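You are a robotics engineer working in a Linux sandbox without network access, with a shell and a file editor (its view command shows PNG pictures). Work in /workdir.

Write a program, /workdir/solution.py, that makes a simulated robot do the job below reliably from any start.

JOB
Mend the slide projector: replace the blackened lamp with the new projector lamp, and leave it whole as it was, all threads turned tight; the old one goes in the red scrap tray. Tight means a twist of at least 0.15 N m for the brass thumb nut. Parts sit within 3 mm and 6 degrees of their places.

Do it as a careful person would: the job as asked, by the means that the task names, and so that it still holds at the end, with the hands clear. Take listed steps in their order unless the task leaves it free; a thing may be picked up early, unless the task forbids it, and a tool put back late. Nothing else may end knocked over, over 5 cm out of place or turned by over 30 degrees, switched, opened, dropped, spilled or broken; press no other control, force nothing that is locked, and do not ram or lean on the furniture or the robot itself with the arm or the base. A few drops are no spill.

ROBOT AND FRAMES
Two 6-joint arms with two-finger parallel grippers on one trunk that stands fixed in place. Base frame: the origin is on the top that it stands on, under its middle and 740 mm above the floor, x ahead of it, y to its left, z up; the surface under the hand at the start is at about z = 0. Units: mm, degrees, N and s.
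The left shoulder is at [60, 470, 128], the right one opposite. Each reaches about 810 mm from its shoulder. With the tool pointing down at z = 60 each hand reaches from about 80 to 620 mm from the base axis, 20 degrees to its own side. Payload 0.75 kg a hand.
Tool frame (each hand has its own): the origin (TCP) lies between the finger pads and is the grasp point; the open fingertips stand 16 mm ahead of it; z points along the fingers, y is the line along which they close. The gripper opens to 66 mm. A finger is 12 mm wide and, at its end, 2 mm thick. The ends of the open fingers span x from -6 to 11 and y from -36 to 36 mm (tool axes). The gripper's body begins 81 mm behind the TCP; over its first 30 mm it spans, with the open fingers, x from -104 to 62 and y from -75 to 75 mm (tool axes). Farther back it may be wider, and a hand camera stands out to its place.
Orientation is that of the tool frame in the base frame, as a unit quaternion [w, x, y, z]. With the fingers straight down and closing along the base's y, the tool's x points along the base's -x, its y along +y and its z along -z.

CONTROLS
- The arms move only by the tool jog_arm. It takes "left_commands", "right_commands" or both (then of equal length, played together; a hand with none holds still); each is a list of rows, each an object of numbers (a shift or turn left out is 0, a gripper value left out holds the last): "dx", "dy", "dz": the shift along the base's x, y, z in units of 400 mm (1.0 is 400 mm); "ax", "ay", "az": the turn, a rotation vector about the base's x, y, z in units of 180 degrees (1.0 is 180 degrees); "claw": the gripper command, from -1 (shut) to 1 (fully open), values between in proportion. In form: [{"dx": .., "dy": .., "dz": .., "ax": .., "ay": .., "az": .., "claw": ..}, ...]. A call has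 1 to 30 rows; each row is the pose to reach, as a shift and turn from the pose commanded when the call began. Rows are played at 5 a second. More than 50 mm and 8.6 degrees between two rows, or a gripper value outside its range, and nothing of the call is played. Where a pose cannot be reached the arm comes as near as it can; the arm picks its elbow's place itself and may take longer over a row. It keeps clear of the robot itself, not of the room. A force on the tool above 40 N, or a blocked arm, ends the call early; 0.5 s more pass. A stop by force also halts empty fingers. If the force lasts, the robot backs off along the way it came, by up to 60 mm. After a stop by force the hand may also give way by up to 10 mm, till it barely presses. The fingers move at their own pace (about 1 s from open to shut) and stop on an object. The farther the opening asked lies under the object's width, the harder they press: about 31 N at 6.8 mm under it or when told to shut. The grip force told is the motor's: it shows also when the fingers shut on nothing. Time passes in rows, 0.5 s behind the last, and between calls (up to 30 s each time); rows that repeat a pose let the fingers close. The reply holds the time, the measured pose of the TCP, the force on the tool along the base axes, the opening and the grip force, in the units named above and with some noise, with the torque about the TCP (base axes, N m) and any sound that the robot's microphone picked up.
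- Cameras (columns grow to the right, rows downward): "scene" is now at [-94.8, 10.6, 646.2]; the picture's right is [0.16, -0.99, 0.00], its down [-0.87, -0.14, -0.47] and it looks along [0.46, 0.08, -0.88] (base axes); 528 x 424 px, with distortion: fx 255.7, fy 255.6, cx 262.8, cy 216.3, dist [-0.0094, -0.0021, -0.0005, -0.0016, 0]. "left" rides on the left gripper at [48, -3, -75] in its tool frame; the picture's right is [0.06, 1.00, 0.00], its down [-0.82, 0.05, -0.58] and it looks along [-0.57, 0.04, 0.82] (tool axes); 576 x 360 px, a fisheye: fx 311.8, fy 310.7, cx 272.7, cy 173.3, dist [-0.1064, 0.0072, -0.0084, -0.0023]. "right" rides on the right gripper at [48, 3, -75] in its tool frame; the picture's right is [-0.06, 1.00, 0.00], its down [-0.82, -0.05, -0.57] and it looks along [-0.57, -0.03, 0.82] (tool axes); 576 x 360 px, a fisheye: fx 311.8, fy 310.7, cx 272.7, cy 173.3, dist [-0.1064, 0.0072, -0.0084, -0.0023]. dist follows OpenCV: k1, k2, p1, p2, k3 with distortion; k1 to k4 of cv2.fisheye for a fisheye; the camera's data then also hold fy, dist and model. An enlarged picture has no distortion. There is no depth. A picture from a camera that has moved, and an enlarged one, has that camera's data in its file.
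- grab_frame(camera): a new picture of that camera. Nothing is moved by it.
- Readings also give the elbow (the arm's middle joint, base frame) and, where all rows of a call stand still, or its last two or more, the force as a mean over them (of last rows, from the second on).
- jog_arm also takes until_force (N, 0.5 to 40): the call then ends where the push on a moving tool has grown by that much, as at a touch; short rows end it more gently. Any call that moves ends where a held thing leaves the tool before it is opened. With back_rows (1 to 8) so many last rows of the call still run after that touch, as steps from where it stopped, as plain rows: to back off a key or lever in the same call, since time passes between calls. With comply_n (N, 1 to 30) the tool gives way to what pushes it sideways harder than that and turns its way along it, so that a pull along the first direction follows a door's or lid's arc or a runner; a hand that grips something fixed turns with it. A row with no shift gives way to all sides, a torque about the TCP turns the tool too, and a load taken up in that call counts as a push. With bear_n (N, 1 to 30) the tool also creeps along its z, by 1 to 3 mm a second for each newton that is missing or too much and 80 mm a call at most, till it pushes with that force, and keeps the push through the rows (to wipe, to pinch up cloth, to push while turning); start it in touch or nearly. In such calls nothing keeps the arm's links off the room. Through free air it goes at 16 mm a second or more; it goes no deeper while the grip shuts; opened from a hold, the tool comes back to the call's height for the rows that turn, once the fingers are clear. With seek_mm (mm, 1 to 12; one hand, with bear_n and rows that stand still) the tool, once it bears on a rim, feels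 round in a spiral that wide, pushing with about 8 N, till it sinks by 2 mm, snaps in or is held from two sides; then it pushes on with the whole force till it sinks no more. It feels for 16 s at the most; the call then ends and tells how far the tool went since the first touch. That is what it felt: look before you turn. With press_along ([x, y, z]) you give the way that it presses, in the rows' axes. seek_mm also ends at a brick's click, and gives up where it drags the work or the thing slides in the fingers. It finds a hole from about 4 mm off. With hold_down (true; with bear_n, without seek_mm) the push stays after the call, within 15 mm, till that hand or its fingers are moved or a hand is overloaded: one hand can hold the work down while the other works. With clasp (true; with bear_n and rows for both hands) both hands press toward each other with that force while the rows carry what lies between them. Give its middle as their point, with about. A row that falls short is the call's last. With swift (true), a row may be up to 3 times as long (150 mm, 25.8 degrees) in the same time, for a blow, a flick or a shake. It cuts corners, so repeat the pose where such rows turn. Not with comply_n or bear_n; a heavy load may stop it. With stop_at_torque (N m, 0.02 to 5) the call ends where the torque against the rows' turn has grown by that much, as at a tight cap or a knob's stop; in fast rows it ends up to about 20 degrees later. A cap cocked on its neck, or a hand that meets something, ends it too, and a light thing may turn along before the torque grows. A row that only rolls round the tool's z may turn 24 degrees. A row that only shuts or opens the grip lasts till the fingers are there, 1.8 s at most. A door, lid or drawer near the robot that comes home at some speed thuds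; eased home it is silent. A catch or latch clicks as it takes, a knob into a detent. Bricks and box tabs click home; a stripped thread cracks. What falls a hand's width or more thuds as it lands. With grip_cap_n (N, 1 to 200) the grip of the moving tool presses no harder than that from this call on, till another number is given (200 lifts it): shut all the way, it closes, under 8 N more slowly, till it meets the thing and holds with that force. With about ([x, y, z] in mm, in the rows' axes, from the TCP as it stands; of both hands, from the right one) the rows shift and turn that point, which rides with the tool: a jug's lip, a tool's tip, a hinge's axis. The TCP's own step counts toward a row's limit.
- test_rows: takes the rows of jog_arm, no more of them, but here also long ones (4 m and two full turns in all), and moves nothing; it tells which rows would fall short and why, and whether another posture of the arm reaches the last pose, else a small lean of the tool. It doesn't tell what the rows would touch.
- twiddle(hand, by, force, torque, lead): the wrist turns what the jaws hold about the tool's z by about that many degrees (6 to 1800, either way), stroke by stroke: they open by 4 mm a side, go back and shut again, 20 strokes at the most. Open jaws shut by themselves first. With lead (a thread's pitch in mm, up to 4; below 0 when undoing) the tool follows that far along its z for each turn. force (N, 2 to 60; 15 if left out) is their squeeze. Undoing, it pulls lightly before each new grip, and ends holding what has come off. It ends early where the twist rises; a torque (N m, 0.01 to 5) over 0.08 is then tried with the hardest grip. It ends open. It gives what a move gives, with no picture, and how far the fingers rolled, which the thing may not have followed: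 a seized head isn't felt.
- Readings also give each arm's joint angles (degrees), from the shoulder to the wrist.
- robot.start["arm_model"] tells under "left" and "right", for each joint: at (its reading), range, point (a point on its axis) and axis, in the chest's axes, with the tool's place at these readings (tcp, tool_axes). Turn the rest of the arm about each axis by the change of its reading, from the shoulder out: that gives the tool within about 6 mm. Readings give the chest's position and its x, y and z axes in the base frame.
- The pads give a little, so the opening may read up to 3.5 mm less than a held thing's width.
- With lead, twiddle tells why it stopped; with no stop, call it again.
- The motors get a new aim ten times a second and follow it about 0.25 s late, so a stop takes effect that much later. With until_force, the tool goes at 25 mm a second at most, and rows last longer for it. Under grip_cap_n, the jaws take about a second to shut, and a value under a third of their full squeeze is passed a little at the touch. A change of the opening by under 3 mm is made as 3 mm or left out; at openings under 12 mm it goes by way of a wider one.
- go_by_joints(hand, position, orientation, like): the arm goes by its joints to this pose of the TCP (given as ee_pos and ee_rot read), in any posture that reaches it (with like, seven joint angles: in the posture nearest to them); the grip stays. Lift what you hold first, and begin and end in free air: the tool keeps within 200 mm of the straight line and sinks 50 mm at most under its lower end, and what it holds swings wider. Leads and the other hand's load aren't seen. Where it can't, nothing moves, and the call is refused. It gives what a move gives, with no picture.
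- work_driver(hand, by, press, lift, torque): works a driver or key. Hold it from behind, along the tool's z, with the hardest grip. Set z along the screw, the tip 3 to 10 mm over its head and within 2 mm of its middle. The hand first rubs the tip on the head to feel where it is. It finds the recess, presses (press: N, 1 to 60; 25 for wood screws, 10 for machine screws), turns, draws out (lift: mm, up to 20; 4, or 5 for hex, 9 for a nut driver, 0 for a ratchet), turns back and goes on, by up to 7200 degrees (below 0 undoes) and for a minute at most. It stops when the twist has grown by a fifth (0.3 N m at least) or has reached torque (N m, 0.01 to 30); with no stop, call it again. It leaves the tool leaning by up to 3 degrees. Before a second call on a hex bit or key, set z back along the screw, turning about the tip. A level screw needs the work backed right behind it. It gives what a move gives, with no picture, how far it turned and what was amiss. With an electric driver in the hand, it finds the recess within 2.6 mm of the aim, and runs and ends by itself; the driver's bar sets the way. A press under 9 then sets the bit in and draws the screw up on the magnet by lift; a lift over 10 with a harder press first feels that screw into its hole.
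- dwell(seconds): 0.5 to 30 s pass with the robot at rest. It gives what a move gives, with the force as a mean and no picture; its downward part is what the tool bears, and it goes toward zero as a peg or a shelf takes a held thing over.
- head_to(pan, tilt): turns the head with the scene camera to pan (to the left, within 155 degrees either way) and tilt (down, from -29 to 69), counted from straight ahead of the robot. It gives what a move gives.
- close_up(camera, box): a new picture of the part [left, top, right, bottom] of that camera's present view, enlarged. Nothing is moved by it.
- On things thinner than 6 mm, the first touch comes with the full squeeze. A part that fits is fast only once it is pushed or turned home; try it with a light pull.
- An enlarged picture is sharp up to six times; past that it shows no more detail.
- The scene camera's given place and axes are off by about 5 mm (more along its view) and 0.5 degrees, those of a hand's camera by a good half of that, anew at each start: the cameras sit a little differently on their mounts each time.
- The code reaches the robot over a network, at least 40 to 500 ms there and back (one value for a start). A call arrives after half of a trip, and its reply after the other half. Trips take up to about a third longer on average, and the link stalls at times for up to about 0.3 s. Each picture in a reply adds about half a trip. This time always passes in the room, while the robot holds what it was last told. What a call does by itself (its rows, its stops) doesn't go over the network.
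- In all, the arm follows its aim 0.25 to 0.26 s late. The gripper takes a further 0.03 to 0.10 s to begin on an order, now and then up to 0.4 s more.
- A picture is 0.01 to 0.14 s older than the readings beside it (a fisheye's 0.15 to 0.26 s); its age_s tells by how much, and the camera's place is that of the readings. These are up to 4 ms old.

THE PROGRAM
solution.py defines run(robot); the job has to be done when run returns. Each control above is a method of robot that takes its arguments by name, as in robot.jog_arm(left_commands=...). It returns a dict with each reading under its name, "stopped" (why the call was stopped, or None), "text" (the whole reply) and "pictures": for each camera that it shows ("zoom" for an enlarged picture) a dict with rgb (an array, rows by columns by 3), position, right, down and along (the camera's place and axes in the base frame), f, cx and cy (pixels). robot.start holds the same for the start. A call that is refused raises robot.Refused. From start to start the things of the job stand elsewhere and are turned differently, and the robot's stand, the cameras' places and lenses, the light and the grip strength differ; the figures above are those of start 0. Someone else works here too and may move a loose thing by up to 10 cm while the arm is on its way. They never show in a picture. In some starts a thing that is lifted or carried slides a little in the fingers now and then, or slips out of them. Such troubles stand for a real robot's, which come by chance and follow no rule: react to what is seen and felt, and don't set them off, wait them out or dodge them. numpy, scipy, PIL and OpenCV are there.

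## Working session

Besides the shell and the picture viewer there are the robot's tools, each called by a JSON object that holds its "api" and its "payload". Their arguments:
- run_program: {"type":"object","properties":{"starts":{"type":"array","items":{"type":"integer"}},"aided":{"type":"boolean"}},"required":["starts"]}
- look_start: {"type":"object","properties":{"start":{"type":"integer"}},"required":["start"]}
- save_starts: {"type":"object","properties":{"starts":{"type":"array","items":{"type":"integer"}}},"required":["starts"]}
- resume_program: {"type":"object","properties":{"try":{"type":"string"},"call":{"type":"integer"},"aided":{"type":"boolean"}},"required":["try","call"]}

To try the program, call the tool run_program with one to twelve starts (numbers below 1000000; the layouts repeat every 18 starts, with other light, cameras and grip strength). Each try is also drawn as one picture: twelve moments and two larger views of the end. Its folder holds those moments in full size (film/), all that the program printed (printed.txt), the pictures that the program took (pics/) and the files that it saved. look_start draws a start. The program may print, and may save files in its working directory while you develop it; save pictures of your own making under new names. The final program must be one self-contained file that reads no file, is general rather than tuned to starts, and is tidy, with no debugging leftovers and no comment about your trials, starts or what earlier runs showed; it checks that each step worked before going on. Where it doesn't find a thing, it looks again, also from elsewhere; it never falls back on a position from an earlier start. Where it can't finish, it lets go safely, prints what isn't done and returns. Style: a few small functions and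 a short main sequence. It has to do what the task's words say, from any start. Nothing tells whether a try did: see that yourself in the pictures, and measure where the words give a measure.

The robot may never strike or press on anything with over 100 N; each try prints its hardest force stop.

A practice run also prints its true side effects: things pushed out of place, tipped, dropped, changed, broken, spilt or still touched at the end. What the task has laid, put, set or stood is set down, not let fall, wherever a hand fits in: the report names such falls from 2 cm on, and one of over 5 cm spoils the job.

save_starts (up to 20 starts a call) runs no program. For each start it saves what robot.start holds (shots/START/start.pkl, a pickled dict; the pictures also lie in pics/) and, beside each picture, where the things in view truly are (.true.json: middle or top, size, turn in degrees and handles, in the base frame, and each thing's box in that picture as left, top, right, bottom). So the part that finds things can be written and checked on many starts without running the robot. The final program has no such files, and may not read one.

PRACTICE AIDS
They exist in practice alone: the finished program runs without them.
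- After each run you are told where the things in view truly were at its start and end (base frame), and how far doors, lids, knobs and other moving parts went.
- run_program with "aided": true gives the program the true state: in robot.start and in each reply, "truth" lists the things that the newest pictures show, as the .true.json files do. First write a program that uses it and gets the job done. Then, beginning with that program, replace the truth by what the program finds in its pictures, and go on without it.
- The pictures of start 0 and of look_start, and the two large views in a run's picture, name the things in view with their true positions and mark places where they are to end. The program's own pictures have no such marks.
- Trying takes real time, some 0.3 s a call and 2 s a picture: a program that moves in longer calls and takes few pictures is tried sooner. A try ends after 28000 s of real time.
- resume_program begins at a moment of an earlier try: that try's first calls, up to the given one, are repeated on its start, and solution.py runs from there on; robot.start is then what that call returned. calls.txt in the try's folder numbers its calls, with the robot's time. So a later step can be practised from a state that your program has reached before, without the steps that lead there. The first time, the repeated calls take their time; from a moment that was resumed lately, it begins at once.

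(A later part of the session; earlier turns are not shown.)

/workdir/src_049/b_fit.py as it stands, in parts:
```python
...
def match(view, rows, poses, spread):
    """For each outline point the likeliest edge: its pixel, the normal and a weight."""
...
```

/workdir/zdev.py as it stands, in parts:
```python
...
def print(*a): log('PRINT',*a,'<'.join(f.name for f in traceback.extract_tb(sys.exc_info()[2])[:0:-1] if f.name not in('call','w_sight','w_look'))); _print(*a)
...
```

```bash
cd /workdir && cat mk.py zdev.py sum.sh lg.sh ed.py; cat xdrop.py mkdrop.sh; ls; ls runs | tail -30
```

```text
"""mk.py [key=value ...] [from=RUN:STEP] [x=extra.py] -> solution.py with the development wrapper;  mk.py final"""
import sys,glob,pickle,base64,zlib
src=''.join(open(f).read() for f in sorted(glob.glob('/workdir/src/[a-y]_*.py')))
if sys.argv[1:]==['final']: open('/workdir/solution.py','w').write(src); sys.exit()
opt={}; extra=''
for a in sys.argv[1:]:
    k,v=a.split('=')
    if k=='from':
        run,step=v.split(':'); n,st=pickle.load(open(glob.glob(f'/workdir/runs/{run}*/states.pkl')[0],'rb'))[int(step)]
        opt.update(state=base64.b64encode(zlib.compress(pickle.dumps(st))).decode(),first=int(step)+1,calls=n); print('resume',glob.glob(f'/workdir/runs/{run}*')[0],'call',n)
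    elif k=='x': extra=open(v).read()
    else: opt[k]=int(v)
open('/workdir/solution.py','w').write(src+extra+'\nOPT=%r\n'%opt+open('/workdir/zdev.py').read())


# ================= development wrapper (not part of the final program)
import pickle, builtins, base64, zlib, sys, time, traceback, os
np.set_printoptions(precision=2,suppress=True,linewidth=250)
LOG=open('log.txt','w'); D=dict(t=0,b=None,n=0,truth=None,fits=[],cpu=0)
_print=builtins.print
def log(*a): _print(*a,file=LOG,flush=True)
def print(*a): log('PRINT',*a,'<'.join(f.name for f in traceback.extract_tb(sys.exc_info()[2])[:0:-1] if f.name not in('call','w_sight','w_look'))); _print(*a)
def who(k=2):
    f=sys._getframe(k); n=[]
    while f and len(n)<3:
        c=f.f_code.co_name
        if c not in('note_call','by_joints','<lambda>','<listcomp>','<genexpr>','rows','call','attempt','run','w_fit','w_sight','w_look'): n.append(c)
        f=f.f_back
    return '<'.join(n)
class Proxy:
    def __init__(s,r,start): s.r=r; s.start=start; s.Refused=r.Refused
    def __getattr__(s,name):
        def f(**kw):
            try: r=getattr(s.r,name)(**kw)
            except s.Refused as e: log('REFUSED',name,e,who()); raise
            D['t']=r.get('time_s',D['t']); D['r']=r; D['n']+=1
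            if r.get('truth'): D['truth']=r['truth']
            return r
        return f
_call=Arm.call
def call(a,name,aim,**kw):
    q0=a.q; n=D['n']
    try: return _call(a,name,aim,**kw)
    finally:
        if D['n']>n: note_call(a,name,q0)
        else: log('   from',q0.round(0),'to',np.round(kw.get('like',0)))
def note_call(a,name,q0):
    out=D['r']['stopped']; D.setdefault('q',[]).append((a.side,who(),q0,a.q,a.aimed(),a.lag(a.q,a.load(),a.slid),a.slid,a.load())); r=D['r']; h=a.side; b=D['b']; T=a.now()
    if b.projector.T is not None and norm((T[:3,3]-b.projector.T[:3,3])[:2])<75: T=inv(b.projector.T)@T; tag='P'
    else: tag='B'
    extra=[l for l in r['text'].split('\n') if l and not l.startswith(('left_','right_','chest','head','time_s','left joints','right joints','truth'))]
    log(f"{r['time_s']:.1f} {h[0]} {who()} {tag}{T[:3,3].round(1)} ln{np.degrees(T[:2,2]).round(1)} j6 {a.q[5]:.0f} lag{gap(a.read,a.aim)[[0,1,2,5]].round(1) if name=='jog_arm' else ''} F{r[h+'_force']} Mz{r[h+'_ft_torque'][2]} w{a.width}/{r[h+'_finger_force']}",out or '',extra or '')
Arm.call=call
def overlay(view,things,used):
    im=view.rgb.copy(); rows=outline(view,things,used,6)
    if len(rows):
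        cols=[(255,0,255),(255,255,0),(0,255,255),(255,60,60),(80,255,80),(255,255,255)]
        for r,p in zip(rows,view.pixels(placed(rows,[T for _,T in things]))): cv2.circle(im,(int(p[0]*16),int(p[1]*16)),12,cols[int(r[0])%6],-1,cv2.LINE_AA,4)
    return im
def keep(view,things,used,text):
    k=len(D['fits']); D['fits'].append(0)
    if OPT.get('pics',1):
        im=overlay(view,things,used); cv2.putText(im,f'{k} '+text,(4,16),0,.55,(255,255,0),2); D.setdefault('ims',[]).append(cv2.imencode('.jpg',im[...,::-1],[1,85])[1].tobytes())
    return k
def tr(t):
    key={'projector':'slide','hood':'hood','heat baffle':'baffle','chimney':'chimney','new lamp':'new','old lamp':'blackened','scrap tray':'tray','lamp board':'board','thumb nut':'nut'}[t.name]
    c=[np.array(x['centre'])-t.middle() for x in D['truth'] or [] if key in x['name'] and 'centre' in x]
    return ('err',min(c,key=norm).round(1),'tilt',[x.get('tilt') for x in D['truth'] if key in x['name']]) if c else ''
_fit=Bench.fit
def w_fit(b,view,eye,loose,*a,**k):
    t0=time.process_time(); out=_fit(b,view,eye,loose,*a,**k); fit,share,poses=out; names=[t.name for t in loose]
    n=keep(view,fit.scene(fit.x),range(len(loose)),f'{names[0]} {share:.2f}')
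    if OPT.get('raw'): D.setdefault('raw',{})[n]=dict(view={k:v for k,v in view.__dict__.items() if k not in('tones','hues','pose')},eye=eye.side,state=state(b,False))
    x=fit.x.reshape(-1,6)
    log(f"  FIT{n} {eye.side[0]} {who()} {share:.2f} n{len(fit.off)} {time.process_time()-t0:.1f}s",'cam '+str(x[0].round(1)) if norm(x[0])>.02 else '',*[f"| {t.name} {fit.share(i,2):.2f} {x[i+1].round(1)}" for i,t in enumerate(loose) if norm(x[i+1])>.02])
    return out
Bench.fit=w_fit
_look=Bench.look
def w_look(b,eye,t,*a,**k):
    s=_look(b,eye,t,*a,**k); log('   ->',t.name,t.middle().round(1),'axis',t.now()[:3,2].round(2),'yaw',round(bearing(t.now()[:,0])),*(('inhand',apply(inv(t.T),TIPS).round(1),inv(t.T)[:3,2].round(3)) if isinstance(t.on,Arm) else ()),*tr(t)); return s
Bench.look=w_look
_sf=Bench.sight_fingers
def w_sf(b,arm):
    F=[]; oi=Fit.__init__
    def init(f,*a,**k): oi(f,*a,**k); F.append(f)
    Fit.__init__=init
    try: _sf(b,arm)
    finally: Fit.__init__=oi
    f=max(F,key=lambda f:f.share(px=2)); n=''; log(f'  FIT{n} fingers',[round(g.share(px=2),2) for g in F],f.x,np.sqrt(np.diag(f.cov)))
Bench.sight_fingers=w_sf
_cal=calibrate
def calibrate(b,arm): _cal(b,arm); x=b.belief[arm.side]; log('CAL',arm.side,x[:6],x[24:30],x[30:],b.projector.T[:2,3],bearing(b.projector.T[:,0]),*tr(b.hood))
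_mis=misfit
def misfit(b,arm,p): r=_mis(b,arm,p); log('MISFIT',p.name,np.round(r,1),gap(p.seat,p.T),*tr(p)); return r
_tg=tighten
def tighten(*a): r=_tg(*a); log('TIGHTEN',round(r,3)); return r
SH=[FINGERS[-1],FINGERS[1],HAND,FOREARM,UPPER_ARM]
def bare(v): return {k:(x if k!='rgb' else None) for k,x in v.__dict__.items() if k not in('tones','hues','pose')}
def state(b,full=True):
    ids=b.things+b.arms; ix=lambda o:None if o is None else ids.index(o)
    st=dict(x=b.belief.x.copy(),things=[(ix(t.on),t.T) for t in b.things],main=ix(getattr(b,'main',None)),
      arms=[dict({n:getattr(a,n) for n in('mount','aim','span','q','read','width')},held=ix(a.held),lagm=(a.lag.gains.copy(),a.lag.cov.copy())) for a in b.arms])
    if full:
        s=b.robot.start; start={k:v for k,v in s.items() if k not in('pictures','truth')}; start['pictures']={k:dict(p,rgb=np.zeros(p['rgb'].shape[:2]+(0,),np.uint8)) for k,p in s['pictures'].items()}
        st.update(start=start,cov=b.belief.cov.copy(),holds=[[tuple(h) for h in t.holds] for t in (b.hood,b.baffle)],maps=(None if b.bare is None else np.float16(b.bare),None if b.bare is None else np.float16(b.to_wall)),reserved=[(SH.index(s),T) for s,T in b.reserved],head=bare(b.head.lens),
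          extra={k:v for k,v in b.__dict__.items() if isinstance(v,(int,float,bool))})
    return st
def restore(b,st):
    ids=b.things+b.arms; ob=lambda i:None if i is None else ids[i]
    b.belief.x=st['x']; b.main=ob(st['main'])
    for t,(o,T) in zip(b.things,st['things']): t.on,t.T=ob(o),T
    for a,d in zip(b.arms,st['arms']): a.__dict__.update(d); a.held=ob(d['held']); a.lag.gains,a.lag.cov=d.get('lagm',(a.lag.gains,a.lag.cov))
    if 'cov' in st:
        b.belief.cov=st['cov']; b.bare,b.to_wall=(np.float64(m) for m in st['maps']); b.reserved=[(SH[i],T) for i,T in st['reserved']]; b.head.lens.__dict__.update(st['head']); b.__dict__.update(st['extra'])
        for t,h in zip((b.hood,b.baffle),st['holds']): t.holds=[Hold(*x) for x in h]
def flush():
    pickle.dump(D.get('ims',[]),open('ims.pkl','wb'))
    pickle.dump(D.get('q',[]),open('q.pkl','wb'))
    if 'raw' in D: pickle.dump(D['raw'],open('raw.pkl','wb'))
_steps=steps_of; _Bench=Bench; _attempt=attempt; _run=run
def attempt(b,step,things,*a):
    i=D['i']=D['i']+1; log(f'===== STEP {i}',step.__name__,[getattr(t,'name','') for t in things],'t',D['t'],'cpu',round(time.process_time()))
    try: ok=_attempt(b,step,things,*a,**({'tries':OPT['tries']} if 'tries' in OPT and not a else {}))
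    except BaseException: log(traceback.format_exc()); raise
    finally: flush()
    b.robot.dwell(seconds=.5) if OPT.get('mark',0) else None
    D.setdefault('states',{})[i]=(D['n'],state(b)); pickle.dump(D['states'],open('states.pkl','wb')); log('CHECKPOINT',i,'calls',D['n'],ok); return ok
def run(robot):
    global Bench,steps_of
    st=pickle.loads(zlib.decompress(base64.b64decode(OPT['state']))) if 'state' in OPT else None
    if not st: pickle.dump({k:v for k,v in robot.start.items() if k!='truth'},open('start.pkl','wb'))
    first=OPT.get('first',0); D['i']=first-1; D['n']=OPT.get('calls',0)
    def make(r):
        b=D['b']=_Bench(r)
        if st: restore(b,st)
        return b
    Bench=make; steps_of=lambda b:_steps(b)[first:OPT.get('last',99)+1]
    try: _run(Proxy(robot,st['start'] if st else robot.start))
    finally: flush(); log('END t',D['t'],'cpu',round(time.process_time()))
#!/bin/bash
# sum.sh RUN : one-screen summary of each start
for d in /workdir/runs/$1*; do python3 - $d <<'PY'
import sys,re
d=sys.argv[1]; L=open(d+'/log.txt').read().split('\n'); step=0; out=[]; tw=[]; last={}; worst=0
for l in L:
    if l.startswith('====='): step=l.split()[2]
    if l.startswith('PRINT') and 'Done.' not in l: out.append(f'  s{step} '+l[6:170])
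    if l.startswith('TIGHTEN'): tw.append(f'{step}:{float(l.split()[1]):.2f}')
    if l.startswith('MISFIT'): worst=max(worst,float(re.search(r'\[ *([0-9.]+)',l).group(1)))
    if 'jaws<grasp' in l: last={}
    m=re.search(r'-> (.*?) \[.*inhand \[([^\]]*)\]',l)
    if m:
        v=[float(x) for x in m.group(2).split()]
        if m.group(1) in last and abs(v[2]-last[m.group(1)][2])>2.5: out.append(f'  s{step} slide {m.group(1)} {last[m.group(1)][2]} -> {v[2]}')
        last[m.group(1)]=v
    if l.startswith('END'): end=l
print(d.split('/')[-1],end,'misfit',worst,'twists',' '.join(tw),'refused',sum(l.startswith('REFUSED') for l in L)); print(*out,sep='\n') if out else 0
PY
done
#!/bin/bash
# lg.sh RUN pattern [width]
for d in /workdir/runs/$1*; do echo "## $d"; grep -v '^  File\|^    [a-z~^]\|^      ' $d/log.txt | grep -- "$2" | cut -c1-${3:-200}; done
def sub(p,*pairs):
    p='/workdir/'+p; s=open(p).read()
    for a,b in pairs:
        assert s.count(a)==1,(p,a,s.count(a))
        s=s.replace(a,b)
    open(p,'w').write(s)

RNG = np.random.default_rng(OPT_SEED)
def truth_of(bench, thing):
    r = bench.robot.grab_frame(camera='scene')
    key = {'heat baffle':'baffle','new lamp':'new','old lamp':'blackened','thumb nut':'nut'}.get(thing.name, thing.name)
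    return [(x['centre'], x['yaw'], x['tilt']) for x in r['truth'] if key in x['name']]
def drop_now(bench, arm, toward):
    v = unit(toward * (1, 1, 0)) * RNG.uniform(5, 30)
    rows = [dict(dx=v[0] * i / 400, dy=v[1] * i / 400, claw=(arm.width + 8) / 33 - 1 if i > 1 else -1) for i in (1, 2, 3)]
    thing = arm.release(None); at = thing.middle()
    r = bench.robot.jog_arm(**{arm.side + '_commands': rows})
    arm.take_in(r); arm.aim = moved(arm.aim, np.r_[3 * v, 0, 0, 0])
    arm.jaws(0)
    log('DROP', thing.name, at.round(), 'v', v.round(), [l for l in r['text'].split('\n') if 'heard' in l])
    thing.T = moved(thing.T, np.r_[3 * v, 0, 0, 0])
    lose(thing)
def drop_test(bench, thing, state):
    arm = bench.main
    rest(bench, bench.other(arm))
    if state:
        log('TRUTH', thing.name, truth_of(bench, thing), 'believed', thing.middle().round(), thing.now()[:3, 2].round(2))
    fetch(bench, thing)
    if not state:
        state.append(1)
        q = arm.posture(seat_pose(bench, thing, 0 if thing.period else bearing(thing.holds[0].T[:, 1]) - bearing(thing.T[1]), CLEAR - thing.seat[2, 3]))
        for f in RNG.uniform(0.25, 0.75, 30):
            mid = arm.q + (q - arm.q) * f + LIFTS[0]
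            if bench.room(arm, mid) > 10: break
        swing(bench, arm, mid)
        drop_now(bench, arm, bench.projector.now()[:3, 3] - thing.middle())
    if thing is bench.new:
        put_on(bench, thing)
    else:
        park(bench, arm)
    log('TESTOK', thing.name)
def guarded(bench, thing):
    if not attempt(bench, drop_test, (thing, []), 3):
        with suppress(Exception): draw_back(bench)
        log('TESTFAIL', thing.name, truth_of(bench, thing)); thing.lost = False
        give_up(bench)
_so = steps_of
def steps_of(b): return _so(b)[:7] + [('p', guarded, (eval('b.' + n),)) for n in OPT_THINGS.split()]
#!/bin/bash
# mkdrop.sh RUN_start seed "things"
(echo; echo "OPT_SEED=$2; OPT_THINGS='$3'"; cat xdrop.py) > /tmp/xd.py; python3 mk.py raw=1 tries=1 from=$1:6 x=/tmp/xd.py
batool.py
cl.sh
dev.py
e1.py
e2.py
ed.py
exp_common.py
fake.py
fake2.py
final_048.py
fits.py
lg.sh
mk.py
mkdrop.sh
mkexp.sh
mkres.py
mont.py
o1.txt
o2.txt
off.py
old
pics
probe.py
runs
sheet.py
shots
solution.py
src
src_024
src_029
src_034
src_038
src_041
src_042
src_046
src_049
start0
sum.sh
t1.py
t10.py
t11.py
t12.py
t13.py
t14.py
t2.py
t3.py
t4.py
t5.py
t6.py
t7.py
t8.py
t9.py
tw.sh
unused.py
x1.py
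x2.py
x3.py
x4.py
x5.py
x6.py
xdrop.py
xw.py
zdev.py
046_start400025
046_start400026
046_start400027
046_start400028
046_start400030
047_start400030
048_start500004
048_start500005
048_start500006
048_start500007
048_start500008
048_start500009
048_start500010
048_start500011
048_start500012
048_start500013
049_start500014
049_start500015
049_start500016
049_start500017
049_start500018
049_start500019
049_start500020
049_start500021
049_start600012
049_start600013
049_start600014
049_start600015
050_start500019
051_start500019
```

```bash
cd /workdir && cat > slides.py <<'EOF'
import sys,re,glob
for d in sorted(glob.glob('/workdir/runs/'+sys.argv[1]+'*')):
    try: L=open(d+'/log.txt').read().split('\n')
    except: continue
    last={}; who=''; t=0; tg=0; step=''; prev=''
    for l in L:
        if l.startswith('====='): step=l.split()[2]
        m=re.match(r'([0-9.]+) [lr] (\S+)',l)
        if m: t=float(m.group(1)); prev=l
        if 'jaws<grasp' in l: last={}; tg=t
        m=re.match(r'  FIT\d+ \w (\S+)',l)
        if m: who=m.group(1); fl=l
        m=re.search(r'-> (.*?) \[.*inhand \[([^\]]*)\]',l)
        if m:
            f=re.findall(r'\| %s [0-9.]+ \[([^\]]*)\]'%m.group(1),fl)
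            if f:
                x=[float(v) for v in f[0].split()]
                if abs(x[2])>3.5 or abs(x[0])>4 or abs(x[4])>10: print(d.split('/')[-1],'s'+step,m.group(1),who,'dt %.0f'%(t-tg),x,'inhand',m.group(2))
        if l.startswith('PRINT') and 'not where' in l and 'DROP' not in ''.join(L): print(d.split('/')[-1],'s'+step,'LOST dt %.0f'%(t-tg),l[14:100],'|',prev[:90])
EOF
python3 slides.py 0 | cut -c1-250 | tail -60
```

```text
038_start200032 s6 old lamp look<lift_out<pick dt 6 [0.4, 0.1, -3.9, 0.0, -0.4, 0.1] inhand -0.4 -0.1 60.3
041_start200019 s6 old lamp look<lift_out<pick dt 6 [0.7, 0.0, -4.1, 0.2, -0.4, -0.2] inhand  0.3  0.7 59.7
041_start200019 s7 new lamp look<measure<grip dt 10 [-2.8, 5.3, 5.8, -0.1, -0.0, -0.0] inhand  8.8  0.1 23.9
041_start200028 s3 hood look<put<park dt 10 [0.5, 0.0, 4.1, 0.0, 0.8, 0.1] inhand   0.9  -0.7 133.8
041_start200028 s6 old lamp look<lift_out<pick dt 6 [0.4, 1.9, -4.6, -0.1, -0.7, -0.0] inhand  1.1  0.3 60. 
041_start200030 s2 thumb nut look<put<park dt 6 [1.7, -0.0, -4.3, -0.4, 0.2, -0.0] inhand -3.8  0.4  8.2
041_start200030 s6 old lamp look<measure<grip dt 12 [1.9, -0.1, 5.9, 0.0, -0.7, -0.2] inhand  5.9  1.4 60. 
041_start200030 s7 new lamp look<measure<grip dt 12 [-0.9, 2.6, -4.9, 1.5, 0.5, 0.0] inhand  4.1 -0.3 39.7
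041_start200034 s5 chimney look<lift_out<pick dt 6 [-0.1, -0.5, -3.6, 0.0, 0.1, 0.3] inhand -0.1 -0.6 76.4
041_start200034 s6 old lamp look<lift_out<pick dt 6 [0.7, -0.9, -6.5, 0.2, -0.3, -0.0] inhand  0.4  0.9 58.7
041_start200036 s6 old lamp look<lift_out<pick dt 6 [0.8, -1.0, -5.9, 0.2, -0.4, 0.2] inhand -0.5  0.3 59.1
041_start200039 s4 heat baffle look<put<park dt 19 [-0.5, -0.0, 5.8, -0.0, 0.5, 0.2] inhand -0.3  0.1  7. 
041_start200039 s9 LOST dt 6  the heat baffle is not where it should be lose<by_joints<swing<swing<lower_in<seat<pu | 529.9 l swing<swing<lower_in B[216.3 494.2 148.7] ln[ 0.4 -0.4] j6 109 lag F[-0.5, -0.2, -
041_start200040 s6 old lamp look<lift_out<pick dt 7 [1.0, 0.2, -4.5, 0.1, -0.6, -0.1] inhand  0.3  1.  58.9
042_start300009 s3 hood look<put<park dt 10 [0.4, -0.1, 9.4, 0.2, 0.1, -0.1] inhand   1.2   0.2 145.2
042_start300009 s6 old lamp look<lift_out<pick dt 6 [0.8, -0.7, -6.0, -0.0, -0.2, -0.1] inhand  0.2  1.1 57.7
042_start300009 s7 new lamp look<lift_out<pick dt 5 [0.2, -0.0, 5.5, 0.0, -0.2, 0.1] inhand  1.9  0.1 36.8
042_start300009 s7 new lamp look<measure<grip dt 10 [-3.2, 3.8, 7.8, -1.0, -0.3, -0.6] inhand  4.4 -1.4 27.9
042_start300009 s10 hood look<lower_in<seat dt 10 [-0.2, -0.0, 6.7, 0.3, -0.3, -0.1] inhand   0.1   0.3 135.9
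042_start300010 s10 hood look<lower_in<seat dt 9 [0.0, -0.0, 4.7, -0.0, 0.2, 0.0] inhand  -1.    0.5 133.8
042_start300011 s7 new lamp look<measure<grip dt 10 [-0.0, 2.5, 4.9, -0.8, 0.6, 0.1] inhand 11.9  0.2 33.8
042_start300013 s4 LOST dt 21  the heat baffle is not where it should be lose<by_joints<swing<swing<put<park<take_of | 309.6 l swing<swing<put B[170.4  53.8 215.7] ln[0.1 0.8] j6 -13 lag F[1.5, 7.1, -3.8] Mz0.
042_start300014 s6 old lamp look<lift_out<pick dt 7 [2.6, -0.6, -3.6, 0.2, -0.3, -0.2] inhand  1.4  2.9 60.3
042_start300016 s6 old lamp look<lift_out<pick dt 6 [-0.9, 0.2, -3.7, 0.1, -0.8, 0.0] inhand -0.2 -0.3 61.8
042_start300016 s8 chimney look<lift_out<pick dt 3 [-2.8, 0.2, 11.0, 0.2, 0.6, 0.1] inhand -1.2 -3.  90. 
042_start300016 s9 heat baffle look<lower_in<seat dt 12 [-0.2, 0.0, 5.7, 0.2, -0.8, 0.0] inhand 0.3 0.1 9.8
042_start300017 s6 old lamp look<lift_out<pick dt 6 [0.6, -0.6, -4.1, 0.2, -0.8, -0.0] inhand -0.4  1.1 60.4
042_start300019 s4 heat baffle look<put<park dt 9 [-0.2, -0.0, 3.6, -0.2, 0.7, -0.3] inhand -0.3  0.3  6. 
042_start300019 s10 hood look<lower_in<seat dt 10 [0.1, -0.0, 5.0, 0.0, -0.1, -0.1] inhand   0.3   0.3 134.1
042_start300021 s6 old lamp look<lift_out<pick dt 7 [0.6, 0.1, -3.6, -0.0, -0.7, -0.2] inhand  0.6  0.9 60.4
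042_start300022 s2 LOST dt 26  the thumb nut is not where it should be lose<sight<onto_nut<unscrew<take_off | 142.9 r swing<swing<reach P[  0.   37.  222.1] ln[ 0.2 -0. ] j6 -160 lag F[0.6, 0.2, 3.5] 
042_start300022 s4 heat baffle look<lift_out<pick dt 4 [1.7, -0.3, -4.0, -0.3, 0.9, -0.1] inhand 1.2 0.1 2.4
042_start300022 s6 old lamp look<lift_out<pick dt 9 [0.2, 0.1, -5.4, 0.0, -0.3, -0.2] inhand -0.5  0.2 58.1
042_start300022 s7 new lamp look<measure<grip dt 23 [2.8, 3.4, -5.6, -0.6, -0.1, 0.1] inhand  1.5 -0.4 48.4
042_start300022 s7 new lamp look<look<put dt 48 [-5.2, -0.8, -4.2, -0.1, 1.1, -0.0] inhand  3.7  0.4 42.1
042_start300022 s7 new lamp look<look<put dt 48 [-5.2, -0.8, -4.2, -0.1, 1.1, -0.0] inhand  3.7  0.4 42.1
046_start400014 s4 heat baffle look<lift_out<pick dt 5 [1.3, 0.1, 8.7, 0.0, 0.3, -0.4] inhand  1.7 -0.  12. 
046_start400014 s10 hood look<lower_in<seat dt 10 [-0.2, -0.0, 4.4, -0.1, 1.8, -0.2] inhand  -0.1   0.1 131.6
046_start400015 s4 heat baffle look<put<park dt 8 [0.2, -0.1, 6.0, -0.4, -0.9, -0.4] inhand 0.9 0.1 8.2
046_start400015 s7 new lamp look<measure<approach dt 12 [-2.4, 1.9, 4.1, -0.7, -0.0, 0.2] inhand  8.9 -1.7 16.1
046_start400016 s6 old lamp look<lift_out<pick dt 6 [1.8, -0.2, -5.9, 0.1, -0.6, 0.0] inhand  0.1  1.7 57.8
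046_start400016 s7 new lamp look<measure<approach dt 8 [-1.2, 1.8, 4.5, -1.1, 0.2, 0.5] inhand  9.8  0.  33.1
046_start400020 s1 thumb nut look<lift_out<unscrew dt 2 [-0.4, -0.5, -4.0, -0.3, 0.5, 0.1] inhand -3.7  0.6 13.2
046_start400020 s2 LOST dt 25  the thumb nut is not where it should be lose<sight<onto_nut<unscrew<take_off | 136.9 l swing<swing<reach P[  0.5  36.6 221.2] ln[-0.1 -0. ] j6 -160 lag F[0.5, -0.7, 2.9]
046_start400020 s6 old lamp look<lift_out<pick dt 6 [1.1, -0.4, -5.0, 0.2, -0.7, -0.4] inhand  0.3  0.7 59. 
046_start400020 s7 new lamp look<measure<approach dt 8 [2.8, 0.9, 12.8, -10.0, -3.2, 0.0] inhand 18.7  2.3 32.1
046_start400020 s11 thumb nut look<lift_out<pick dt 4 [0.2, 0.9, -3.8, -0.6, -0.2, -0.9] inhand -3.5  0.1  9.3
046_start400020 s12 thumb nut look<lift_out<pick dt 5 [-0.4, -1.0, -3.7, 0.4, 0.0, 0.3] inhand -1.2 -0.   7.9
046_start400021 s9 heat baffle look<lift_out<pick dt 5 [0.2, -0.1, 5.6, -0.0, -1.0, -0.3] inhand  1.  -0.4  7.1
046_start400022 s11 thumb nut look<look<lift_out dt 5 [0.4, -0.3, 8.4, -0.7, -0.3, 0.1] inhand -1.5  0.4 19.8
046_start400022 s11 thumb nut look<look<lift_out dt 5 [0.4, -0.3, 8.4, -0.7, -0.3, 0.1] inhand -1.5  0.4 19.8
046_start400023 s3 hood look<put<park dt 12 [-0.0, -0.0, 6.6, -0.0, 0.2, 0.1] inhand  -0.    0.5 134.3
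046_start400023 s4 heat baffle look<lift_out<pick dt 6 [-0.0, -0.7, 4.8, 0.1, 1.6, 0.4] inhand -1.   0.7  6.8
046_start400025 s3 hood look<put<park dt 11 [0.2, -0.0, 8.9, -0.0, 0.4, 0.0] inhand   0.6   0.3 138.3
046_start400025 s6 old lamp look<lift_out<pick dt 6 [1.7, 0.1, -4.8, 0.0, -0.9, -0.0] inhand  0.4  2.2 59.4
046_start400025 s6 old lamp look<measure<approach dt 13 [4.6, -1.3, -0.9, 0.1, 0.3, 0.4] inhand -1.   3.3 61.7
046_start400027 s6 old lamp look<lift_out<pick dt 7 [0.7, 0.0, -3.6, 0.2, -0.7, -0.1] inhand  0.1  1.  60.5
046_start400027 s7 new lamp look<measure<approach dt 12 [-0.3, 0.5, 3.7, -1.3, 0.0, 0.3] inhand  9.8 -0.1 39.3
046_start400027 s9 heat baffle look<lower_in<seat dt 12 [1.5, -0.0, 3.9, 0.2, 1.4, -0.0] inhand 0.3 0.3 7.7
046_start400028 s7 new lamp look<measure<approach dt 10 [1.1, 0.5, 3.8, 0.1, -0.3, -0.6] inhand 11.1  1.3 37.5
```

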